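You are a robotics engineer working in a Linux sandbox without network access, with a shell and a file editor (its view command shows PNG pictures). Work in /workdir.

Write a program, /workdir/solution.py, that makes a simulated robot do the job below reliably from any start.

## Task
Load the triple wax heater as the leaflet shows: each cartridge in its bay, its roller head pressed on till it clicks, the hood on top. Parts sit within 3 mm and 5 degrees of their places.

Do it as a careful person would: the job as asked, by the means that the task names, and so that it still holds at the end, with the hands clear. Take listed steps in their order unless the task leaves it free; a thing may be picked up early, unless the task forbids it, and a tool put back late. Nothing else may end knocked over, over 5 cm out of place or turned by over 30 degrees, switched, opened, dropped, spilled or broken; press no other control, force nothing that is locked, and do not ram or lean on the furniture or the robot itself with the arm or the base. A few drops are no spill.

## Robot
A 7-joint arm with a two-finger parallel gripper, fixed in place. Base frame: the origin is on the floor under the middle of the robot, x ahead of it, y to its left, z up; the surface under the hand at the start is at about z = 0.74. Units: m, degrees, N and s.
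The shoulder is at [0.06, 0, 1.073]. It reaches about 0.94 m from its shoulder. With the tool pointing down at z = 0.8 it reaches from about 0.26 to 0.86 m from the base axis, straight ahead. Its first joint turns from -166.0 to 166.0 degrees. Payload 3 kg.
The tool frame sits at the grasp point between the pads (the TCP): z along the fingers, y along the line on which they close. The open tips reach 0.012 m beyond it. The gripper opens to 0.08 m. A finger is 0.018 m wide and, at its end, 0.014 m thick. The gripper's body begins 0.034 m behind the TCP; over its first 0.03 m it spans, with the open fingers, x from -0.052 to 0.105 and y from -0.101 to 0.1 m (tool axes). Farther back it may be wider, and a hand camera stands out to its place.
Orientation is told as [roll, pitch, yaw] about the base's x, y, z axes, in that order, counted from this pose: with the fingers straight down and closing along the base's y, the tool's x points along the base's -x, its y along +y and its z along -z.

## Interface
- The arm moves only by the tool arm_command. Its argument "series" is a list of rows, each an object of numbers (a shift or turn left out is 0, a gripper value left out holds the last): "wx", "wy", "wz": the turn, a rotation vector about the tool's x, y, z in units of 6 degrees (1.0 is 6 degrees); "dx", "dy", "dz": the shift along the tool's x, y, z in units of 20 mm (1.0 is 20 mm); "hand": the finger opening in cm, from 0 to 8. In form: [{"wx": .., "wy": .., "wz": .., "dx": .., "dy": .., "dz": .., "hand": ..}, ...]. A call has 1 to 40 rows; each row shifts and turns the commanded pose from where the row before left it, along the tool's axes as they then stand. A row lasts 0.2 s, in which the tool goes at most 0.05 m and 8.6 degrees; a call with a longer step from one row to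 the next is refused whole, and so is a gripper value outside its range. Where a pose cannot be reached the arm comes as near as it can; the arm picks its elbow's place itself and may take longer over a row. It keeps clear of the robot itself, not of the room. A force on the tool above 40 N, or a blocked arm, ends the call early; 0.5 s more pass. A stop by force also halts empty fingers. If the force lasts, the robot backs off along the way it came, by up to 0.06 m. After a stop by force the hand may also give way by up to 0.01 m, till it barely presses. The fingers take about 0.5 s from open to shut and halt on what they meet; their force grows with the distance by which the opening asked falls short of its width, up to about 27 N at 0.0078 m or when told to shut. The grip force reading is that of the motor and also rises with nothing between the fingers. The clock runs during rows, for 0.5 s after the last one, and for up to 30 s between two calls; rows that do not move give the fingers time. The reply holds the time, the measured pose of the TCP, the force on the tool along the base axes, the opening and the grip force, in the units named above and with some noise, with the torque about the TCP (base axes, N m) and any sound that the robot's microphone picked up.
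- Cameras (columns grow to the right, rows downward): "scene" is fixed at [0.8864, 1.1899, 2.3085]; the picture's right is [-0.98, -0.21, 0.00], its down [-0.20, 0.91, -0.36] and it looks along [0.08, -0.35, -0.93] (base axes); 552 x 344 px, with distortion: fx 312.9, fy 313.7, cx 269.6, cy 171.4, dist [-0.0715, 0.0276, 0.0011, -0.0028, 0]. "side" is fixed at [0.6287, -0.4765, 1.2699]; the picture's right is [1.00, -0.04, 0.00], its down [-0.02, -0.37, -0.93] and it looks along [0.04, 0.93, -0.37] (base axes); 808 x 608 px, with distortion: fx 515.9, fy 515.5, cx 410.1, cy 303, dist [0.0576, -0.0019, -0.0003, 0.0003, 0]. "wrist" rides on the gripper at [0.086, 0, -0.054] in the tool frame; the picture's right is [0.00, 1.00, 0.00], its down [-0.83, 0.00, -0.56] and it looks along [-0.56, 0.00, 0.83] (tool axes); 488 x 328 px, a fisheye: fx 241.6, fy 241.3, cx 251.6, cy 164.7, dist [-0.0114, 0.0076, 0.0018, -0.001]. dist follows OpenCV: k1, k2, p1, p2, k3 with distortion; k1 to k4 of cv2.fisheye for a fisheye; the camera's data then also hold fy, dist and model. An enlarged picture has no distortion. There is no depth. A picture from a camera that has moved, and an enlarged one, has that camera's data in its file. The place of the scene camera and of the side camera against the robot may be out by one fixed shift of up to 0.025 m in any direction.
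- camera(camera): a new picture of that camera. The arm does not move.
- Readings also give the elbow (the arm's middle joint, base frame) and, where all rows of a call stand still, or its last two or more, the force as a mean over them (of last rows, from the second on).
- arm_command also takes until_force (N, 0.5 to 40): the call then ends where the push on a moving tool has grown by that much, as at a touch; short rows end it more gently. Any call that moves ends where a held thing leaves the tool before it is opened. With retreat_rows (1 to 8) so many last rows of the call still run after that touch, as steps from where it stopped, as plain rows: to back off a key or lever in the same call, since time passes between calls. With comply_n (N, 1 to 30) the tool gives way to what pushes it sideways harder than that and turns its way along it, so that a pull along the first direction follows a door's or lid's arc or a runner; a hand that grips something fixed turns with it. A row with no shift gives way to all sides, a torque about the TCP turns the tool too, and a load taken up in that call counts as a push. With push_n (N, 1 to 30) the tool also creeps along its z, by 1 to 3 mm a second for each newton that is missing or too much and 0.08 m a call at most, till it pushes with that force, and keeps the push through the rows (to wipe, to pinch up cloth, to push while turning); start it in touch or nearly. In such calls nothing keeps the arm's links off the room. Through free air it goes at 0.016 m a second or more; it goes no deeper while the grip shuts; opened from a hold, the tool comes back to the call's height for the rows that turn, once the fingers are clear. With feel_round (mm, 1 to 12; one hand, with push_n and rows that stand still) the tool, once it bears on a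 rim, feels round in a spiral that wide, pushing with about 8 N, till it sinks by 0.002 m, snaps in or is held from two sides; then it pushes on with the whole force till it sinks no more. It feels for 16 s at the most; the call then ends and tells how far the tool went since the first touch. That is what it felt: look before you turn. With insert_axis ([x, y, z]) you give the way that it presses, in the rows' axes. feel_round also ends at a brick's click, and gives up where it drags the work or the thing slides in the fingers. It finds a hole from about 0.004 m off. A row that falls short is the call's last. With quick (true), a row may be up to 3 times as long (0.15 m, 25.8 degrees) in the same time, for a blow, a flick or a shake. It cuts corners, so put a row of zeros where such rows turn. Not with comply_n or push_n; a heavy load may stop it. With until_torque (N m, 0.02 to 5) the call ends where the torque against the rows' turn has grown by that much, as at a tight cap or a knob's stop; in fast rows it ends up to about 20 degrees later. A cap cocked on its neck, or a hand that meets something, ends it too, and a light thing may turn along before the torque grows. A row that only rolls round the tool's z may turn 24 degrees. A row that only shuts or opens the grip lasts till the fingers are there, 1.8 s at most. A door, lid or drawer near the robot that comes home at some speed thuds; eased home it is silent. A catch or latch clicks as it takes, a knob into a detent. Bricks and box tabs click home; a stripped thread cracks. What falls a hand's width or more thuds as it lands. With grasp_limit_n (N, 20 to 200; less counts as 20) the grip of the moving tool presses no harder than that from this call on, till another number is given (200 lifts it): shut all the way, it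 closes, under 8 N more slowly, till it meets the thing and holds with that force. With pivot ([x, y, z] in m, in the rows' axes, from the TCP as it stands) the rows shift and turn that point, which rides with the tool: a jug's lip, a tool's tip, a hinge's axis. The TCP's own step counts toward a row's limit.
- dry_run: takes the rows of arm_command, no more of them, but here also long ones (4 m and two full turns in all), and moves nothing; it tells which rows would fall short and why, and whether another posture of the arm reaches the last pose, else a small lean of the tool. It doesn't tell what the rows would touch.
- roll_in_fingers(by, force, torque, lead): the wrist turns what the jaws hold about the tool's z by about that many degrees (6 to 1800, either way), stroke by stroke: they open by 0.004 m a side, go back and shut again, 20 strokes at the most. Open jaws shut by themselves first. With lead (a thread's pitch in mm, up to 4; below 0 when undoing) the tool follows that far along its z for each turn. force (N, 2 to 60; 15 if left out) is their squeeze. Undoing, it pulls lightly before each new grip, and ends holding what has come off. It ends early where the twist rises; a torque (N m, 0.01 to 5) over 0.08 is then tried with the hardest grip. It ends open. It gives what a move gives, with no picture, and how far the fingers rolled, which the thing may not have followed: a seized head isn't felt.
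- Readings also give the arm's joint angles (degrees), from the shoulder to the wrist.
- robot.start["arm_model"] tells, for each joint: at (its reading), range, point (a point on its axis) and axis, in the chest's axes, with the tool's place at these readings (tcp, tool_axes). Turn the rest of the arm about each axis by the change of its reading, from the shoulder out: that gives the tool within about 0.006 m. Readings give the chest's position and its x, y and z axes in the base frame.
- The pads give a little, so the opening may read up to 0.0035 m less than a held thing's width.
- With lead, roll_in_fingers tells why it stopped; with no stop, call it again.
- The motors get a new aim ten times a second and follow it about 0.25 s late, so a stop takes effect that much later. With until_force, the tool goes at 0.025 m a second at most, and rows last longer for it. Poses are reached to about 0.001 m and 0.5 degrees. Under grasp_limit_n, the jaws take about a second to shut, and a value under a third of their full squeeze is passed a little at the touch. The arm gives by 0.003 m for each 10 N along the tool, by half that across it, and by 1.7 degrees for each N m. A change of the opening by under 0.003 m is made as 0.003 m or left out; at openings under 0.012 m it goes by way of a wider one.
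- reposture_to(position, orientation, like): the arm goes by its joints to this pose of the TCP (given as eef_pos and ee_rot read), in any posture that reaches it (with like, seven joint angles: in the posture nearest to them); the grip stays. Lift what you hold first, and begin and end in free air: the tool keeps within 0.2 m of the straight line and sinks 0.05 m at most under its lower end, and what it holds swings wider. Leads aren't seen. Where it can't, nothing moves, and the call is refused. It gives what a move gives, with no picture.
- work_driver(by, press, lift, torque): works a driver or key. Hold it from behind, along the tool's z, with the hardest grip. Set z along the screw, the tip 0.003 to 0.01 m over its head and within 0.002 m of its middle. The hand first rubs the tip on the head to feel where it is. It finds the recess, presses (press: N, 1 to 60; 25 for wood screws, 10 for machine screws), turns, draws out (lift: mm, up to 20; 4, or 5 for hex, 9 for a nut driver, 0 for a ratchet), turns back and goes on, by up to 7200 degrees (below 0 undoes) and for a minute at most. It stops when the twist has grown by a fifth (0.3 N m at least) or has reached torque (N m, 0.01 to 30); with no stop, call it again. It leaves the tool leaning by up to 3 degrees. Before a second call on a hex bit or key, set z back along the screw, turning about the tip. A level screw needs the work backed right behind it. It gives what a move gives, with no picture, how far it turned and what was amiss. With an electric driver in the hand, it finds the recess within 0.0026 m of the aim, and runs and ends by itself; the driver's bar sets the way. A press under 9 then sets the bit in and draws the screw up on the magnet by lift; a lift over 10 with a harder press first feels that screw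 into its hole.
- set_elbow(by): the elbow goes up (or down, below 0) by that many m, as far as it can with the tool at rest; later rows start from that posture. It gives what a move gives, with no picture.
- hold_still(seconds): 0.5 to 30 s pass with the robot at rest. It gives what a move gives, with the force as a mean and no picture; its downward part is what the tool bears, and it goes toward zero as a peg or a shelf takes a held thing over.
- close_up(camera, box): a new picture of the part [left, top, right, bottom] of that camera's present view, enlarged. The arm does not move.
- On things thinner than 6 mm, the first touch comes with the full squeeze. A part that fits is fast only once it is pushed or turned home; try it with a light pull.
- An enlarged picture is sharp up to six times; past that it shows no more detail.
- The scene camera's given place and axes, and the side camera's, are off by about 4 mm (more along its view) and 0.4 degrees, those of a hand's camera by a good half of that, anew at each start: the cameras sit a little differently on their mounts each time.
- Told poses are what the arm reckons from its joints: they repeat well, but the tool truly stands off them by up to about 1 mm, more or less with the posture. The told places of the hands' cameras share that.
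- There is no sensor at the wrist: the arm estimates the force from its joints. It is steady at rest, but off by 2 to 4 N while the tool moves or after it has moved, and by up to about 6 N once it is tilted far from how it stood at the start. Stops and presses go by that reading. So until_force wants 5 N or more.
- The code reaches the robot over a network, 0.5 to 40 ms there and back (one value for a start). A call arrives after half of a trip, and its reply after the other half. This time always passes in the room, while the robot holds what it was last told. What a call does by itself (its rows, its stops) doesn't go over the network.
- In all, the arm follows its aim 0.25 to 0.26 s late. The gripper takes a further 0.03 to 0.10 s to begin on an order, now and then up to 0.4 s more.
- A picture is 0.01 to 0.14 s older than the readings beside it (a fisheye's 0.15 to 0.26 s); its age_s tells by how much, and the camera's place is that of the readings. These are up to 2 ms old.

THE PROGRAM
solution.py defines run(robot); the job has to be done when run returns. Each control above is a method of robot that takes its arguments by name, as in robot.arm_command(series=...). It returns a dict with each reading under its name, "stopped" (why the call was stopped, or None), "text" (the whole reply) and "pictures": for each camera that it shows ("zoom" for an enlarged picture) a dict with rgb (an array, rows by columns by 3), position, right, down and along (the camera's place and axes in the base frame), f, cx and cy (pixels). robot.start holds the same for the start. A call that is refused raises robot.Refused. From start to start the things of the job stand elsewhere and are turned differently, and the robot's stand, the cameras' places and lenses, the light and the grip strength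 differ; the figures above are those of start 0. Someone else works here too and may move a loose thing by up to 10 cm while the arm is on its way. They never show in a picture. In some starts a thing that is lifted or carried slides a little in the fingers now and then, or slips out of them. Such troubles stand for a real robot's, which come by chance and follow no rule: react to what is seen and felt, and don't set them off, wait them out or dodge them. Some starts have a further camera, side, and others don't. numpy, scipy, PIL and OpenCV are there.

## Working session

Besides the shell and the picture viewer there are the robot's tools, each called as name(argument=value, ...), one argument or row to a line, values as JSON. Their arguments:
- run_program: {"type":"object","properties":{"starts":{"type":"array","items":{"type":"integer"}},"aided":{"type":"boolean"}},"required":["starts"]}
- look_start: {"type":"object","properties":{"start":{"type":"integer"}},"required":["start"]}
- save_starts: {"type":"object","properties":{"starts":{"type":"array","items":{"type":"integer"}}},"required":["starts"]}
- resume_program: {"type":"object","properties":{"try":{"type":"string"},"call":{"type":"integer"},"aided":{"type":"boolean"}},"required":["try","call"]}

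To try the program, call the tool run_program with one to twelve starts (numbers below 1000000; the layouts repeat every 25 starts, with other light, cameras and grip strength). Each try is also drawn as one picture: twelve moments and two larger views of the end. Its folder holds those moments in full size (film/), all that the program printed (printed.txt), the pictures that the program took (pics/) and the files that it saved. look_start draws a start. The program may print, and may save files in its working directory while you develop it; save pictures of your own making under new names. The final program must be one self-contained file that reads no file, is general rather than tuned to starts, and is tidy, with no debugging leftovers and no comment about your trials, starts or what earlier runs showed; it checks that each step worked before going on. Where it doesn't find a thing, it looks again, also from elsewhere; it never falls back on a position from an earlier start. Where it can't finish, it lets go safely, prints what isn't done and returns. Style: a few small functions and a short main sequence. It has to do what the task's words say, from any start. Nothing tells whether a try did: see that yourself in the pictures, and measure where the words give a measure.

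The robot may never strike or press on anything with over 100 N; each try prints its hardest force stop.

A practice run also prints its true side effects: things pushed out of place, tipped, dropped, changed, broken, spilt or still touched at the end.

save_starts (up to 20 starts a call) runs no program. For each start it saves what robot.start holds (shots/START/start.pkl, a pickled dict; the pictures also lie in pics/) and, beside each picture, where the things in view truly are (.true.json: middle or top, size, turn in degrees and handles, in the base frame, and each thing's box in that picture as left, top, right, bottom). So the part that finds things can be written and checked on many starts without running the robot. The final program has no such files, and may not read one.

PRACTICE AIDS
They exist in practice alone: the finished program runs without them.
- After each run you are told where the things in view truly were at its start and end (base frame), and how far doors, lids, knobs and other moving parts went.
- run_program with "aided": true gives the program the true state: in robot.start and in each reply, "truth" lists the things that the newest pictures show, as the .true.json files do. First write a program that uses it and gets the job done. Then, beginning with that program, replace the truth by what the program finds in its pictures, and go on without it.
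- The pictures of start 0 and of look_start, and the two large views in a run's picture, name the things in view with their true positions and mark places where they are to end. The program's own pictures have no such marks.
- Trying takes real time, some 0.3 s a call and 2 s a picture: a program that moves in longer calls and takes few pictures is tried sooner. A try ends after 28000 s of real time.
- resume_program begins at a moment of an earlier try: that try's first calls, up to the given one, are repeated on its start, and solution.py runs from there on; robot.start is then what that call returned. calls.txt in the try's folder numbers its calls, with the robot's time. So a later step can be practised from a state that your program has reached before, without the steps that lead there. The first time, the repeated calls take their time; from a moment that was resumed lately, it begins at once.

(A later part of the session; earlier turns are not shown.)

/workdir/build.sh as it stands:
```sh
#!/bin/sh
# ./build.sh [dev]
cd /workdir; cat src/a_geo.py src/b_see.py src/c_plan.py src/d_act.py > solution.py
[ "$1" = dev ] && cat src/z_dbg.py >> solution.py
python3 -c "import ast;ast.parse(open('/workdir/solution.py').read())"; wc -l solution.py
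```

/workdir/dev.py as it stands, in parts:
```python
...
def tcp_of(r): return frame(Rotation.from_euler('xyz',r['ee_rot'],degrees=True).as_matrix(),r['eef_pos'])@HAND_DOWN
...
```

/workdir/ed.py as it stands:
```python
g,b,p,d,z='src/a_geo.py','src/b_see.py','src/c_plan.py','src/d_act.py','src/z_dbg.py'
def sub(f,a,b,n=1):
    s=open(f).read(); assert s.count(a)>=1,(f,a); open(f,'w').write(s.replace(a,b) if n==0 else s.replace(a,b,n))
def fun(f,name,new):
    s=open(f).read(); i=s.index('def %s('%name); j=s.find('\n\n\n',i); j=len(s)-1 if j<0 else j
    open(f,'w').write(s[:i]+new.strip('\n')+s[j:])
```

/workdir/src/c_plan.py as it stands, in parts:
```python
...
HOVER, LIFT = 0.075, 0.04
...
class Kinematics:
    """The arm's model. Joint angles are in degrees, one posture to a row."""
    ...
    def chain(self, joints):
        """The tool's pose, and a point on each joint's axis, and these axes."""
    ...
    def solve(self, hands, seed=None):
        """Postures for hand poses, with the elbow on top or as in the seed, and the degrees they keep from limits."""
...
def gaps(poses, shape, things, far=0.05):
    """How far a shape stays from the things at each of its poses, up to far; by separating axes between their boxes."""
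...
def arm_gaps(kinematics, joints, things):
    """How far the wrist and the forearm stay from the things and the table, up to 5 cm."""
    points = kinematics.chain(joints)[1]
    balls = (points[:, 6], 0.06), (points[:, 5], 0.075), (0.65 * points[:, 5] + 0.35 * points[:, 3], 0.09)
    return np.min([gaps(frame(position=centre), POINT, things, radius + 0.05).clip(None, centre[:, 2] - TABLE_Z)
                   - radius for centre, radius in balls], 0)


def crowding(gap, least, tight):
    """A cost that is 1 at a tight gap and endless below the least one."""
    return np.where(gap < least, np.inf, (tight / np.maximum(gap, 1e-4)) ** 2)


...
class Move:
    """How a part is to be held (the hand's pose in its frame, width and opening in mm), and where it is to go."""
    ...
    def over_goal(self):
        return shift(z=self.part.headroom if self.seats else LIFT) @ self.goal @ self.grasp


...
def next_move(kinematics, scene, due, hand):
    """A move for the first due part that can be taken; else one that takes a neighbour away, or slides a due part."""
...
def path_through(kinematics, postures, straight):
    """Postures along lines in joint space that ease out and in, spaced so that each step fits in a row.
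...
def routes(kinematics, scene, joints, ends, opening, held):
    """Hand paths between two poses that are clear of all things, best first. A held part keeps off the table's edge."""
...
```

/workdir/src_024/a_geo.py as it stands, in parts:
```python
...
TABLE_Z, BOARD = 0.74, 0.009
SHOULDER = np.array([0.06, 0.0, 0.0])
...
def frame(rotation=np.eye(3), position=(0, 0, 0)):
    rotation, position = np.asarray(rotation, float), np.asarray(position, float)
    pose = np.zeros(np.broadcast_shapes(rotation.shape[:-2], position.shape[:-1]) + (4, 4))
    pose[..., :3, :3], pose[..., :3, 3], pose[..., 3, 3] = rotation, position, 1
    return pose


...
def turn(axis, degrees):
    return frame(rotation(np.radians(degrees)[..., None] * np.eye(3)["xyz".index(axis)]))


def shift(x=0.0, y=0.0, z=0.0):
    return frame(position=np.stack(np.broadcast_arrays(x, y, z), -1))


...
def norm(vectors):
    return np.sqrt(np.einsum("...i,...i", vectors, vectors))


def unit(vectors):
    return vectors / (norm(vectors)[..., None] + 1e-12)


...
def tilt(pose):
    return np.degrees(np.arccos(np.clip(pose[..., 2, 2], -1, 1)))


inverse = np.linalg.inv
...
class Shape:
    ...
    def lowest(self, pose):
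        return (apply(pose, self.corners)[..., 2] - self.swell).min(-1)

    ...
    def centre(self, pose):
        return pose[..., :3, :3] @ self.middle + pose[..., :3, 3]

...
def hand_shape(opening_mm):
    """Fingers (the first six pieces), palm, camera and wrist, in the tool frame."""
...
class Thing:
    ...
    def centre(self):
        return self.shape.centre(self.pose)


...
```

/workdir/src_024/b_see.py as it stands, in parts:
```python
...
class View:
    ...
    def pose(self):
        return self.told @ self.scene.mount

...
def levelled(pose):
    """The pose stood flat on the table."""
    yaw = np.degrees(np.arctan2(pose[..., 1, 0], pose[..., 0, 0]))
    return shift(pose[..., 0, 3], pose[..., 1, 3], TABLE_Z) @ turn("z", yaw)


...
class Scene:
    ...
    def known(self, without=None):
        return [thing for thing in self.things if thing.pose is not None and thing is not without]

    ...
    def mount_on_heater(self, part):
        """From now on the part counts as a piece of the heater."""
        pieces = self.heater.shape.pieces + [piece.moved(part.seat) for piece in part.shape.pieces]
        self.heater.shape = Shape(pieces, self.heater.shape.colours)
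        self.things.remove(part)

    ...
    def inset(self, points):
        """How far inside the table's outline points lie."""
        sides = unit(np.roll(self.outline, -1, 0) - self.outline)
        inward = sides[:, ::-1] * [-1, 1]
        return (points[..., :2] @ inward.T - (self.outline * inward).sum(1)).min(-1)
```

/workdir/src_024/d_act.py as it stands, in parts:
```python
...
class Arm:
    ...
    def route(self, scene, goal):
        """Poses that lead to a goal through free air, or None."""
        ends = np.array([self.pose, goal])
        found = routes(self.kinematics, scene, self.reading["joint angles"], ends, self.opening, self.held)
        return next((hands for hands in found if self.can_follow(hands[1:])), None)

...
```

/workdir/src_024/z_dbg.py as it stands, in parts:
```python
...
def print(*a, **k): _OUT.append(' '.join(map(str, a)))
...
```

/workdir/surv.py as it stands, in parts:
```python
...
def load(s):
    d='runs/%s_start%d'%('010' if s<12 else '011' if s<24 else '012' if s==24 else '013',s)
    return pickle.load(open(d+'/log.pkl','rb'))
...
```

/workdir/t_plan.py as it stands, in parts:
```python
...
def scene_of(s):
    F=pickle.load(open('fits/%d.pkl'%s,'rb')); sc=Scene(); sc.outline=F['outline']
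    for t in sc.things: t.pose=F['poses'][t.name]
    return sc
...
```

View /workdir/runs/024_start111/film.png

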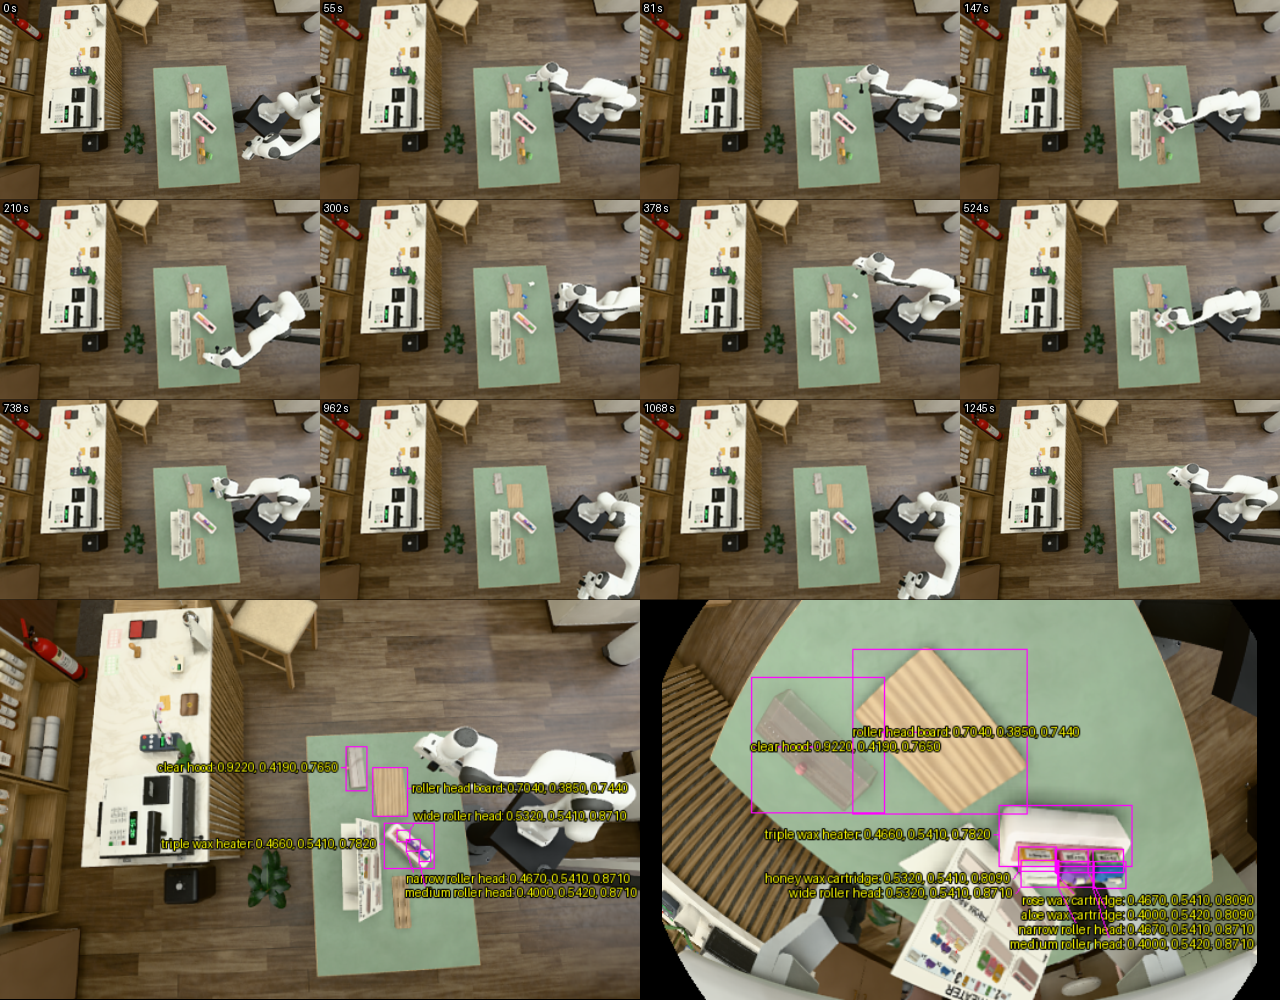

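```bash
cd /workdir; ls runs/024_start111; sed -n 428,437p runs/024_start111/calls.txt | cut -c1-400; grep -h 'TAKE.*hood' runs/02[0-4]*/full.txt | cut -c1-110 | head -60; grep -h -B3 -A0 'hood slipped' runs/0{18,19,20,21,22,23,24}*/full.txt | grep 'left the tool' | cut -c1-80
```

```text
calls.txt
film
film.png
full.txt
log.pkl
pics
printed.txt
solution.py
428 781.8 s arm_command
429 784.5 s arm_command
430 785.4 s arm_command
431 786.9 s arm_command
432 788.0 s arm_command
433 788.6 s dry_run
434 790.1 s arm_command
435 791.2 s arm_command
436 792.4 s arm_command
437 792.6 s dry_run
[1019] TAKE #600 hood t0 c1.2 w20/40 l0>0 SEAT q [21. 48. 11. 71. -9. 62. -9.]
[ 441] TAKE #258 hood t0 c8.1 w20/40 l0>0 t0 [0.6  0.22] q [ 41.  54. -17.  59.  14.  69.  14.]
[ 542] TAKE #317 hood t0 c1.2 w20/40 l0>0 SEAT q [  10.   19.   13.  120.   -6.   42. -159.]
[ 645] TAKE #372 hood t5 c1.7 w20/40 l4>6 SEAT q [19. 55.  5. 56. -8. 68. 23.]
[ 954] TAKE #579 hood t0 c8.2 w20/40 l0>0 t0 [0.52 0.22] q [ 20.  46.  16.  74. -12.  63. -99.]
[1019] TAKE #616 hood t0 c8.1 w20/40 l0>0 t0 [0.52 0.22] q [ 34.  32.  -2.  96.   2.  52. -75.]
[1045] TAKE #633 hood t2 c8.1 w20/40 l2>0 t0 [0.52 0.22] q [ 35.   8.  -9. 135.   2.  37. -66.]
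[1235] TAKE #730 hood t0 c1.3 w20/40 l0>0 SEAT q [  34.    8.   -8.  136.    3.   36. -112.]
[1303] TAKE #768 hood t2 c1.4 w20/40 l2>0 SEAT q [ 50.   8. -24. 136.   6.  36. -80.]
[ 588] TAKE #334 hood t0 c1.2 w20/40 l0>0 SEAT q [-26.  29.   2. 101.  -2.  49. -86.]
[ 503] TAKE #299 hood t5 c1.7 w20/40 l2>6 SEAT q [  27.   55.   12.   57.  -10.   67. -175.]
[ 582] TAKE #341 hood t12 c1.6 w20/40 l10>3 SEAT q [  23.   55.   17.   57.  -16.   79. -144.]
[ 832] TAKE #449 hood t0 c8.1 w20/40 l3>3 t0 [ 0.44 -0.3 ] q [-20.  29.  -6. 102.   4.  50.  17.]
[ 909] TAKE #493 hood t0 c8.1 w20/40 l0>0 t0 [ 0.44 -0.3 ] q [-29.  29.   4. 101.  -2.  50. -68.]
[ 562] TAKE #307 hood t0 c1.2 w20/40 l0>0 SEAT q [-21.  22.  10. 112.  -5.  46.  -9.]
[ 342] TAKE #186 hood t0 c8.1 w20/40 l3>3 t0 [ 0.44 -0.3 ] q [-16.  30. -10. 101.   7.  50.  16.]
[ 834] TAKE #476 hood t1 c1.5 w20/40 l2>3 SEAT q [  5.   6. -42. 140.   7.  36.  -4.]
[ 493] TAKE #283 hood t0 c8.3 w20/40 l0>0 t0 [0.64 0.1 ] q [  25.   57.   -5.   53.    4.   71. -116.]
[ 600] TAKE #344 hood t0 c1.2 w20/40 l0>0 SEAT q [  35.   21.  -26.  119.   13.   43. -144.]
[ 736] TAKE #430 hood t13 c2.4 w20/40 l3>12 SEAT q [  21.   58.    8.   52.  -10.   72. -173.]
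[ 561] TAKE #318 hood t5 c4.7 w20/40 l19>24 SEAT q [ 22.  63.   7.  48. -11.  52.  16.]
[ 485] TAKE #276 hood t0 c1.1 w20/40 l0>0 SEAT q [  23.   42.   22.   82.  -17.   60. -103.]
[ 524] TAKE #307 hood t0 c8.6 w20/40 l0>0 t0 [0.48 0.22] q [ 38.  33.  -6.  95.   5.  52. -61.]
[ 588] TAKE #343 hood t0 c8.6 w20/40 l0>0 t0 [0.48 0.22] q [ 38.  32.  -4.  95.   3.  52. -74.]
[ 765] TAKE #443 hood t2 c1.5 w20/40 l2>0 SEAT q [ 20.   3.   8. 143.  -0.  34. -69.]
[ 832] TAKE #480 hood t0 c1.4 w20/40 l0>0 SEAT q [ 53.   6. -37. 140.   6.  35. -70.]
[ 903] TAKE #519 hood t2 c1.4 w20/40 l2>0 SEAT q [ 68.  11. -41. 135.  13.  37. -72.]
[ 966] TAKE #555 hood t0 c1.2 w20/40 l0>0 SEAT q [ 45.  18.   0. 119.  -1.  42. -72.]
[ 752] TAKE #407 hood t0 c1.7 w20/40 l6>6 SEAT q [  22.   55.   10.   58.  -10.   61. -170.]
[ 564] TAKE #337 hood t10 c1.5 w20/40 l7>3 SEAT q [  18.   54.   18.   60.  -17.   75. -148.]
[ 562] TAKE #340 hood t0 c1.2 w20/40 l0>0 SEAT q [  36.   35.   -8.   92.    5.   54. -109.]
[ 532] TAKE #314 hood t0 c8.2 w20/40 l0>0 t0 [0.32 0.5 ] q [ 26.  44.   6.  75.  -5.  61. -28.]
[ 607] TAKE #356 hood t2 c1.3 w20/40 l2>0 SEAT q [ 47.  16.  16. 124.  -7.  41.  -3.]
[ 670] TAKE #381 hood t1 c1.2 w20/40 l1>0 SEAT q [ 35.  21.  15. 104.  -6.  56. -46.]
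[ 421] TAKE #242 hood t0 c8.5 w20/40 l0>0 t0 [0.56 0.26] q [40. 53. -1. 60.  2. 67. 23.]
[ 638] TAKE #365 hood t0 c1.2 w20/40 l0>0 SEAT q [   9.   16.   19.  124.   -8.   41. -167.]
[ 778] TAKE #436 hood t0 c8.4 w20/40 l0>0 t0 [0.6  0.22] q [  -4.   22.   -9.  113.    5.   46. -165.]
[ 896] TAKE #499 hood t0 c1.4 w20/40 l0>0 SEAT q [  22.   18.    0.  120.    0.   42. -158.]
[ 350] TAKE #199 hood t0 c8.3 w20/40 l0>0 t0 [0.6  0.18] q [ 12.  47.  26.  75. -21.  63. -79.]
[ 554] TAKE #316 hood t0 c1.2 w20/40 l0>0 SEAT q [  24.   16.   -6.  123.    2.   41. -108.]
[ 627] TAKE #355 hood t90 c6.8 w20/29 l60>30 SEAT q [ 33.  14. -26. 151. 133.  51.  20.]
[1064] TAKE #611 hood t5 c1.7 w20/40 l4>6 SEAT q [27. 56. -9. 56.  3. 68. 18.]
[ 763] TAKE #428 hood t0 c1.1 w20/40 l0>0 SEAT q [ 18.  46.  18.  75. -14.  62. -98.]
[ 522] TAKE #282 hood t0 c1.2 w20/40 l0>0 SEAT q [ 46.  36. -20.  92.  15.  55.  -9.]
[1328] TAKE #770 hood t0 c1.2 w20/40 l0>0 SEAT q [ 28.  47.  -1.  71.   1.  62. -14.]
[ 507] TAKE #285 hood t0 c8.4 w20/40 l0>0 t0 [0.52 0.18] q [ 43.  34. -11.  94.   8.  53.  15.]
[ 660] TAKE #370 hood t0 c1.4 w20/40 l0>0 SEAT q [  -7.    6.   28.  138.   -6.   36. -160.]
[ 641] TAKE #374 hood t0 c8.6 w20/40 l0>0 t0 [0.52 0.18] q [  38.   33.   -5.   95.    4.   53. -104.]
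[ 846] TAKE #496 hood t0 c1.4 w20/40 l0>0 SEAT q [  53.    7.  -31.  138.    7.   36. -124.]
[ 430] TAKE #244 hood t0 c9.0 w20/40 l6>6 t0 [0.6  0.22] q [31. 57. -8. 54.  6. 63. 14.]
[ 575] TAKE #326 hood t1 c1.2 w20/40 l1>0 SEAT q [   6.   19.   16.  120.   -8.   42. -122.]
[ 454] TAKE #266 hood t0 c8.3 w20/40 l0>0 t0 [0.6  0.22] q [36. 53. -8. 60.  7. 68. 17.]
[ 567] TAKE #328 hood t1 c1.2 w20/40 l1>0 SEAT q [ 23.  18.  -0. 120.   0.  42.  17.]
[ 625] TAKE #363 hood t90 c7.3 w20/29 l57>33 SEAT q [ 48.  46.   1.  88. -24.  99. -21.]
[ 773] TAKE #412 hood t0 c1.2 w20/40 l0>0 SEAT q [ -7.  31. -20. 100.  13.  51. -95.]
[ 519] TAKE #295 hood t5 c9.1 w20/40 l3>6 t0 [0.52 0.26] q [  31.   53.    5.   60.   -7.   64. -160.]
[ 702] TAKE #389 hood t0 c1.3 w20/40 l0>0 SEAT q [  45.   11.  -15.  131.    5.   38. -115.]
[ 768] TAKE #425 hood t1 c1.4 w20/40 l1>0 SEAT q [ 63.   9. -39. 136.  10.  36. -78.]
[ 627] TAKE #351 hood t12 c1.6 w20/40 l10>3 SEAT q [  33.   54.   -2.   58.    0.   77. -150.]
[ 617] TAKE #343 hood t0 c1.2 w20/40 l0>0 SEAT q [-12.  22.   0. 112.   0.  47. -12.]
[ 717]   #442 [] stopped in row 3: the held thing left the tool; the commande [-
[ 442]   #265 [] stopped in row 5: the held thing left the tool; the commande [-
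[ 865]   #552 ['heard: thud'] stopped in row 4: the held thing left the tool; th
[ 377]   #231 [] stopped in row 5: the held thing left the tool; the commande [-
[1245]   #737 ['heard: thud'] stopped in row 9: the held thing left the tool; th
[ 841]   #453 [] stopped in row 3: the held thing left the tool; the commande [-
[ 534]   #312 [] stopped in row 3: the held thing left the tool; the commande [-
[ 844]   #488 ['heard: thud'] stopped in row 15: the held thing left the tool; t
[ 916]   #527 ['heard: thud'] stopped in row 17: the held thing left the tool; t
[ 564]   #323 [] stopped in row 4: the held thing left the tool; the commande [1
[ 579]   #335 [] stopped in row 20: the held thing left the tool; the command [0
[ 926]   #521 [] stopped in row 3: the held thing left the tool; the commande [-
[ 788]   #434 ['heard: thud'] stopped in row 6: the held thing left the tool; th
```

```bash
cd /workdir; cat t23.py; cat t_plan.py | head -30; cat lg.py
```

```text
from t_top import *
def one(s):
    sc=scene_of(s); st=pickle.load(open('shots/%d/start.pkl'%(s%25),'rb')); K=Kinematics(st); hand=tcp_of(st)
    c=Thing('c',POINT,frame(position=np.r_[sc.outline.mean(0)*0+(sc.outline.max(0)+sc.outline.min(0))/2,0])); n=480; half=.72
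    im=top(sc,c,str(s),half=half,n=n); px=lambda P:np.int32((np.c_[c.centre[1]-P[:,1],c.centre[0]-P[:,0]]/half+1)*n/2); dev=[]; ins=[]; cnt=0
    for due in (list(sc.cartridges),list(sc.heads),[sc.hood]):
        for k in range(14):
            if not due: break
            m=next_move(K,sc,due,hand)
            if m.goal is None: break
            p=m.part; pick=p.pose@m.grasp; put=m.goal@m.grasp; ends=np.array([shift(z=LIFT)@pick,m.over_goal()]); cnt+=1
            R=routes(K,sc,K.solve(ends[:1])[0],ends,m.width,m)
            if not R: print('NOROUTE',p.name)
            if R and m.width:
                P=p.shape.centre(R[0]@inverse(m.grasp)); cv2.polylines(im,[px(P)],False,(255,0,0) if m.seats else (0,0,255)); ins.append(round(100*sc.inset(P).min()))
                if not m.seats: cv2.circle(im,tuple(px(P)[-1].tolist()),3,(0,0,255),-1); dev.append(round(100*(norm(np.diff(P,axis=0)).sum()-norm(P[-1]-P[0]))))
            hand=shift(z=HOVER)@put; p.pose=m.goal; p.handled+=1
            if p in due: due.remove(p); due.insert(0,p)
            if m.seats: sc.mount_on_heater(p); due.remove(p)
            elif tilt(p.pose)<45: p.pose=levelled(p.pose)
            elif 'head' in p.name and m.width:
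                q=p.pose@turn('x',10*np.sign(p.pose[2,1])); p.pose=shift(z=TABLE_Z-p.shape.lowest(q))@q
    print(s,'moves',cnt,'detour',dev,'inset',ins); return im
if __name__=='__main__':
    from multiprocessing import Pool
    grid(Pool(2).map(one,eval(sys.argv[1]),1),3)
import os; os.environ['OMP_NUM_THREADS']=os.environ['OPENBLAS_NUM_THREADS']='1'
from dev import *
def scene_of(s):
    F=pickle.load(open('fits/%d.pkl'%s,'rb')); sc=Scene(); sc.outline=F['outline']
    for t in sc.things: t.pose=F['poses'][t.name]
    return sc
def one(s):
    sc=scene_of(s); st=pickle.load(open('shots/%d/start.pkl'%(s%25),'rb')); K=Kinematics(st); hand=tcp_of(st); out=['== %d'%s]; T0=time.time(); n=0
    for due in (list(sc.cartridges),list(sc.heads),[sc.hood]):
        for k in range(14):
            if not due: break
            m=next_move(K,sc,due,hand); n+=1
            if m.goal is None: out.append('NONE '+str([p.name for p in due])); break
            p=m.part; pick=p.pose@m.grasp; put=m.goal@m.grasp; ends=np.array([shift(z=LIFT)@pick,m.over_goal()])
            R0=routes(K,sc,K.solve(hand[None])[0],np.array([hand,shift(z=HOVER)@pick]),m.opening,None)
            R=routes(K,sc,K.solve(ends[:1])[0],ends,m.width,m)
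            if 0: ins=sc.inset(p.shape.centre(R[0]@inverse(m.grasp))); out.append('[in%.0f h%.0f]'%(ins.min()*100,(p.shape.lowest(R[0]@inverse(m.grasp)).max()-TABLE_Z)*100))
            if not(m.seats and m.cost<4): out.append('%s t%.0f c%.0f w%d l%.0f>%.0f %s%s'%(p.name[:4],tilt(p.pose),m.cost,m.width,tilt(pick@HAND_DOWN),tilt(put@HAND_DOWN),'SEAT' if m.seats else 't%.0f'%tilt(m.goal),'' if R and R0 else ' NOROUTE'))
            hand=shift(z=HOVER)@put; p.pose=m.goal; p.handled+=1
            if p in due: due.remove(p); due.insert(0,p)
            if m.seats: sc.mount_on_heater(p); due.remove(p)
            elif tilt(p.pose)<30: p.pose=levelled(p.pose)
            elif 'head' in p.name and m.width:
                q=p.pose@turn('x',10*np.sign(p.pose[2,1])); p.pose=shift(z=TABLE_Z-p.shape.lowest(q))@q
    print(' | '.join(out),'n%d %.0fs'%(n,time.time()-T0),flush=True)
if __name__=='__main__':
    from multiprocessing import Pool
    Pool(2).map(one,eval(sys.argv[1]),1)
import os; os.environ['OMP_NUM_THREADS']=os.environ['OPENBLAS_NUM_THREADS']='1'
from dev import *
_C={}
def log(run):
    if run not in _C: _C[run]=pickle.load(open((glob.glob('/workdir/runs/%s/log.pkl'%run)+glob.glob('/workdir/runs/%s*/log.pkl'%run))[0],'rb'))
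    return _C[run]
def pic(l): return dict(l['pic'],rgb=cv2.imdecode(l['pic']['rgb'],1))
def scene_at(l):
    sc=Scene(); sc.mount=l['mount']; sc.balance=l['balance']
    for t in list(sc.things):
        if t.name in l['poses']: t.pose=l['poses'][t.name]
        else: sc.mount_on_heater(t)
    return sc
def thing(sc,k): return next(t for t in sc.things if k in t.name)
def views(run,idx,sc=None):
    L=log(run); sc=sc or scene_at(L[idx[-1]]); return sc,[mkview(dict(L[i],pic=pic(L[i])),sc) for i in idx]
def true_of(run,i,name):
    for l in log(run)[i::-1]:
        g=truth_of({t['name']:t for t in l['truth'] or []},name)
        if g: return g
def err(t,pose,g):
    c=pose@np.r_[0,0,g['size'][2]/2,1]; yaw=np.degrees(np.arctan2(pose[1,0],pose[0,0]))
    return np.round(np.r_[(c[:3]-g['centre'])*1e3,(yaw-g['yaw']+90)%180-90,tilt(pose)-g['tilt']],1)
def crop(im,v,t,pose,pad=1.25,size=400):
    P=v.project(apply(pose,t.shape.corners))[0]; c=(P.max(0)+P.min(0))/2; h=np.ptp(P,axis=0).max()/2*pad
    M=np.array([[size/2/h,0,size/2-c[0]*size/2/h],[0,size/2/h,size/2-c[1]*size/2/h]]); out=cv2.warpAffine(im,M,(size,size),flags=cv2.INTER_CUBIC); raw=out.copy()
    Q,N,ok=v.edges(t,pose,0.002)
    for u,o in zip(v.project(Q)[0]@M[:,:2].T+M[:,2],ok): cv2.circle(out,tuple(int(round(a*16)) for a in u),24,(0,200,255) if o else (0,0,255),-1,cv2.LINE_AA,4)
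    return out
```

```bash
cd /workdir; cat > t32.py <<'E'
from t_plan import *
import pickle
def moves(s):
    f='fits/moves%d.pkl'%s
    sc=scene_of(s); st=pickle.load(open('shots/%d/start.pkl'%(s%25),'rb')); K=Kinematics(st); hand=tcp_of(st)
    cache=pickle.load(open(f,'rb')) if os.path.exists(f) else None; rec=[]; n=0
    for due in (list(sc.cartridges),list(sc.heads),[sc.hood]):
        for k in range(14):
            if not due: break
            if cache:
                if n>=len(cache): return
                c=cache[n]; m=Move(next(t for t in sc.things if t.name==c[0]),*c[1:])
            else: m=next_move(K,sc,due,hand)
            n+=1
            if m.goal is None: break
            rec.append((m.part.name,m.grasp,m.width,m.opening,m.goal,m.seats,m.cost))
            p=m.part; put=m.goal@m.grasp
            if m.width: yield K,sc,m
            hand=shift(z=HOVER)@put; p.pose=m.goal; p.handled+=1
            if p in due: due.remove(p); due.insert(0,p)
            if m.seats: sc.mount_on_heater(p); due.remove(p)
            elif tilt(p.pose)<45: p.pose=levelled(p.pose)
            elif 'head' in p.name and m.width:
                q=p.pose@turn('x',10*np.sign(p.pose[2,1])); p.pose=shift(z=TABLE_Z-p.shape.lowest(q))@q
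    if not cache: pickle.dump(rec,open(f,'wb'))
def one(s):
    out=[]
    for K,sc,m in moves(s):
        p=m.part; ends=np.array([shift(z=LIFT)@p.pose@m.grasp,m.over_goal()])
        R=routes(K,sc,K.solve(ends[:1])[0],ends,m.width,m)
        if not R: print('NOROUTE',s,p.name); continue
        poses=R[0]@inverse(m.grasp); P=p.shape.centre(poses); h=p.shape.lowest(poses)-TABLE_Z; r=norm((P-SHOULDER)[:,:2])
        sc_=0.02+0.6*h
        out.append((s,p.name,len(P),r[0],h.max(),h.mean(),(r+sc_).max(),((r+sc_)>.85).sum(),(sc.inset(P)-sc_).min(),((sc.inset(P)-sc_)<0.02).sum()))
    return out
if __name__=='__main__':
    from multiprocessing import Pool
    R=sum(Pool(2).map(one,[100+k for k in range(25) if k!=19],1),[])
    for r in R:
        if r[6]>.87 or r[8]<0: print('%d %s n%d r%.2f hmax %.2f mean %.2f far %.2f (%d) inset %.2f (%d)'%r)
    A=np.array([r[2:] for r in R]); print(len(A),'rows',A[:,0].sum(),'hmean %.3f'%((A[:,3]*A[:,0]).sum()/A[:,0].sum()),'far rows',A[:,5].sum(),'edge rows',A[:,7].sum())
E
./build.sh; time timeout 570 python3 t32.py
```

```text
1673 solution.py
100 hood n38 r0.78 hmax 0.20 mean 0.18 far 0.92 (12) inset 0.10 (0)
101 rose cartridge n26 r0.83 hmax 0.08 mean 0.07 far 0.90 (9) inset 0.09 (0)
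101 hood n21 r0.74 hmax 0.21 mean 0.18 far 0.88 (7) inset 0.15 (0)
103 aloe cartridge n23 r0.78 hmax 0.17 mean 0.15 far 0.90 (10) inset 0.16 (0)
103 hood n31 r0.78 hmax 0.20 mean 0.18 far 0.92 (16) inset 0.10 (0)
104 aloe cartridge n26 r0.78 hmax 0.18 mean 0.15 far 0.90 (11) inset 0.10 (0)
104 hood n41 r0.74 hmax 0.21 mean 0.19 far 0.88 (16) inset 0.09 (0)
108 rose cartridge n17 r0.76 hmax 0.17 mean 0.14 far 0.87 (5) inset 0.19 (0)
110 honey cartridge n21 r0.83 hmax 0.13 mean 0.12 far 0.93 (11) inset 0.15 (0)
110 aloe cartridge n14 r0.83 hmax 0.04 mean 0.04 far 0.88 (4) inset 0.16 (0)
110 medium head n48 r0.56 hmax 0.21 mean 0.20 far 0.89 (16) inset 0.04 (0)
110 hood n28 r0.80 hmax 0.20 mean 0.18 far 0.94 (21) inset 0.06 (0)
111 honey cartridge n20 r0.81 hmax 0.16 mean 0.14 far 0.93 (15) inset 0.20 (0)
111 rose cartridge n18 r0.76 hmax 0.17 mean 0.14 far 0.88 (7) inset 0.20 (0)
111 aloe cartridge n21 r0.77 hmax 0.17 mean 0.15 far 0.89 (8) inset 0.15 (0)
111 hood n51 r0.85 hmax 0.20 mean 0.18 far 0.99 (29) inset 0.07 (0)
112 rose cartridge n17 r0.77 hmax 0.17 mean 0.14 far 0.89 (6) inset 0.17 (0)
112 aloe cartridge n29 r0.78 hmax 0.17 mean 0.15 far 0.90 (13) inset 0.13 (0)
113 hood n25 r0.74 hmax 0.22 mean 0.18 far 0.88 (11) inset 0.09 (0)
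115 aloe cartridge n26 r0.77 hmax 0.17 mean 0.15 far 0.89 (13) inset 0.09 (0)
115 hood n30 r0.74 hmax 0.21 mean 0.17 far 0.88 (8) inset 0.09 (0)
116 honey cartridge n29 r0.78 hmax 0.14 mean 0.12 far 0.88 (9) inset 0.06 (0)
116 aloe cartridge n24 r0.84 hmax 0.17 mean 0.15 far 0.96 (24) inset 0.12 (0)
116 medium head n30 r0.67 hmax 0.21 mean 0.18 far 0.90 (14) inset 0.04 (0)
118 aloe cartridge n20 r0.77 hmax 0.17 mean 0.14 far 0.88 (8) inset 0.10 (0)
120 rose cartridge n17 r0.84 hmax 0.08 mean 0.07 far 0.91 (8) inset 0.15 (0)
120 aloe cartridge n45 r0.79 hmax 0.17 mean 0.16 far 0.91 (26) inset 0.08 (0)
120 hood n28 r0.75 hmax 0.21 mean 0.18 far 0.89 (12) inset 0.08 (0)
123 honey cartridge n28 r0.83 hmax 0.13 mean 0.11 far 0.88 (7) inset 0.03 (0)
123 rose cartridge n16 r0.79 hmax 0.17 mean 0.14 far 0.91 (9) inset 0.21 (0)
123 aloe cartridge n16 r0.85 hmax 0.04 mean 0.04 far 0.89 (5) inset 0.13 (0)
123 hood n17 r0.80 hmax 0.09 mean 0.08 far 0.88 (5) inset 0.11 (0)
124 rose cartridge n34 r0.79 hmax 0.17 mean 0.15 far 0.91 (21) inset 0.21 (0)
124 aloe cartridge n23 r0.80 hmax 0.08 mean 0.07 far 0.87 (6) inset 0.14 (0)
307 rows 8533.0 hmean 0.121 far rows 431.0 edge rows 0.0
real	6m35.857s
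user	12m29.735s
sys	0m5.333s
```

```bash
cd /workdir; cat > e43.py <<'E'
from ed import *
fun(p,'paths','''
def paths(kinematics, joints, ends, loaded):
    """Paths between two poses of the hand, direct or by way of higher and nearer ones, each with the height it adds.

    A load may also be drawn in before it is raised, and may be kept to straight lines."""
    postures = np.vstack([kinematics.solve(ends[:1], joints)[0], kinematics.solve(ends[1:])[0]])
    ways, outward = [(0, postures)], (ends[[0, 0, 1], :3, 3] - SHOULDER) * [1, 1, 0]
    reaches = (1, 0.55, 0.67) if loaded and norm(outward[0]) > 0.7 else (1, 0.55)
    for rise, reach in product((0, 0.04, 0.09, 0.15, 0.24), reaches):
        vias = frame(position=-unit(outward) * (norm(outward) - reach).clip(0)[:, None]) @ ends[[0, 0, 1]]
        vias[1:, 2, 3] = ends[:, 2, 3].max() + rise
        vias, room = kinematics.solve(vias, postures[[0, 0, 1]])
        firsts = (0, 1) if reach == 0.67 else (1,)
        ways += [(rise, np.insert(postures, 1, vias[first:], 0)) for first in firsts if room[first:].min() > 0]
    for (rise, way), straight in product(ways, {False, loaded}):
        path = path_through(kinematics, way, straight)
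        if path is not None:
            yield rise, path
''')
fun(p,'routes','''
def fall_risk(scene, shape, poses):
    """For each pose, from 0 to 1: how easily a part that fell from there would end off the table or out of reach."""
    centres = shape.centre(poses)
    margin = np.minimum(scene.inset(centres), 0.87 - norm((centres - SHOULDER)[:, :2]))
    return np.exp(-margin.clip(0) / (0.02 + 0.25 * (shape.lowest(poses) - TABLE_Z).clip(0)))


def routes(kinematics, scene, joints, ends, opening, held):
    """Hand paths between two poses that are clear of all things, best first."""
    things, found = scene.known(held and held.part), []
    for rise, path in paths(kinematics, joints, ends, held is not None):
        hands, cost = kinematics.chain(path)[0], len(path) / 30 + 3 * rise
        loads, gap = [(hand_shape(opening), hands)], arm_gaps(kinematics, path, things)
        if held:
            loads.append((held.part.shape, hands @ inverse(held.grasp)))
            cost += fall_risk(scene, *loads[1]).sum() / 2
        for shape, poses in loads:
            gap = np.min([gap, gaps(poses, shape, things), shape.lowest(poses) - TABLE_Z], 0)
        if gap.min() > min(0.012, 0.7 * gap[0], 0.7 * gap[-1]) or gap.min() == gap[0]:
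            found.append((cost + crowding(gap.clip(0.003), 0, 0.012).sum() / 3, hands))
    return [hands for _, hands in sorted(found, key=lambda route: route[0])]
''')
E
python3 e43.py; ./build.sh; time timeout 570 python3 t32.py
```

```text
1682 solution.py
101 rose cartridge n26 r0.83 hmax 0.08 mean 0.07 far 0.90 (9) inset 0.09 (0)
110 honey cartridge n17 r0.83 hmax 0.13 mean 0.09 far 0.88 (5) inset 0.15 (0)
110 aloe cartridge n14 r0.83 hmax 0.04 mean 0.04 far 0.88 (4) inset 0.16 (0)
111 hood n57 r0.85 hmax 0.20 mean 0.17 far 0.89 (6) inset 0.13 (0)
116 honey cartridge n29 r0.78 hmax 0.13 mean 0.11 far 0.88 (5) inset 0.06 (0)
116 aloe cartridge n26 r0.84 hmax 0.17 mean 0.14 far 0.88 (7) inset 0.04 (0)
116 medium head n27 r0.67 hmax 0.17 mean 0.15 far 0.88 (10) inset 0.06 (0)
120 rose cartridge n17 r0.84 hmax 0.08 mean 0.07 far 0.91 (7) inset 0.15 (0)
123 honey cartridge n20 r0.83 hmax 0.12 mean 0.08 far 0.88 (4) inset 0.13 (0)
123 aloe cartridge n16 r0.85 hmax 0.04 mean 0.04 far 0.89 (5) inset 0.13 (0)
307 rows 8432.0 hmean 0.115 far rows 91.0 edge rows 0.0
real	2m15.205s
user	4m7.351s
sys	0m0.265s
```

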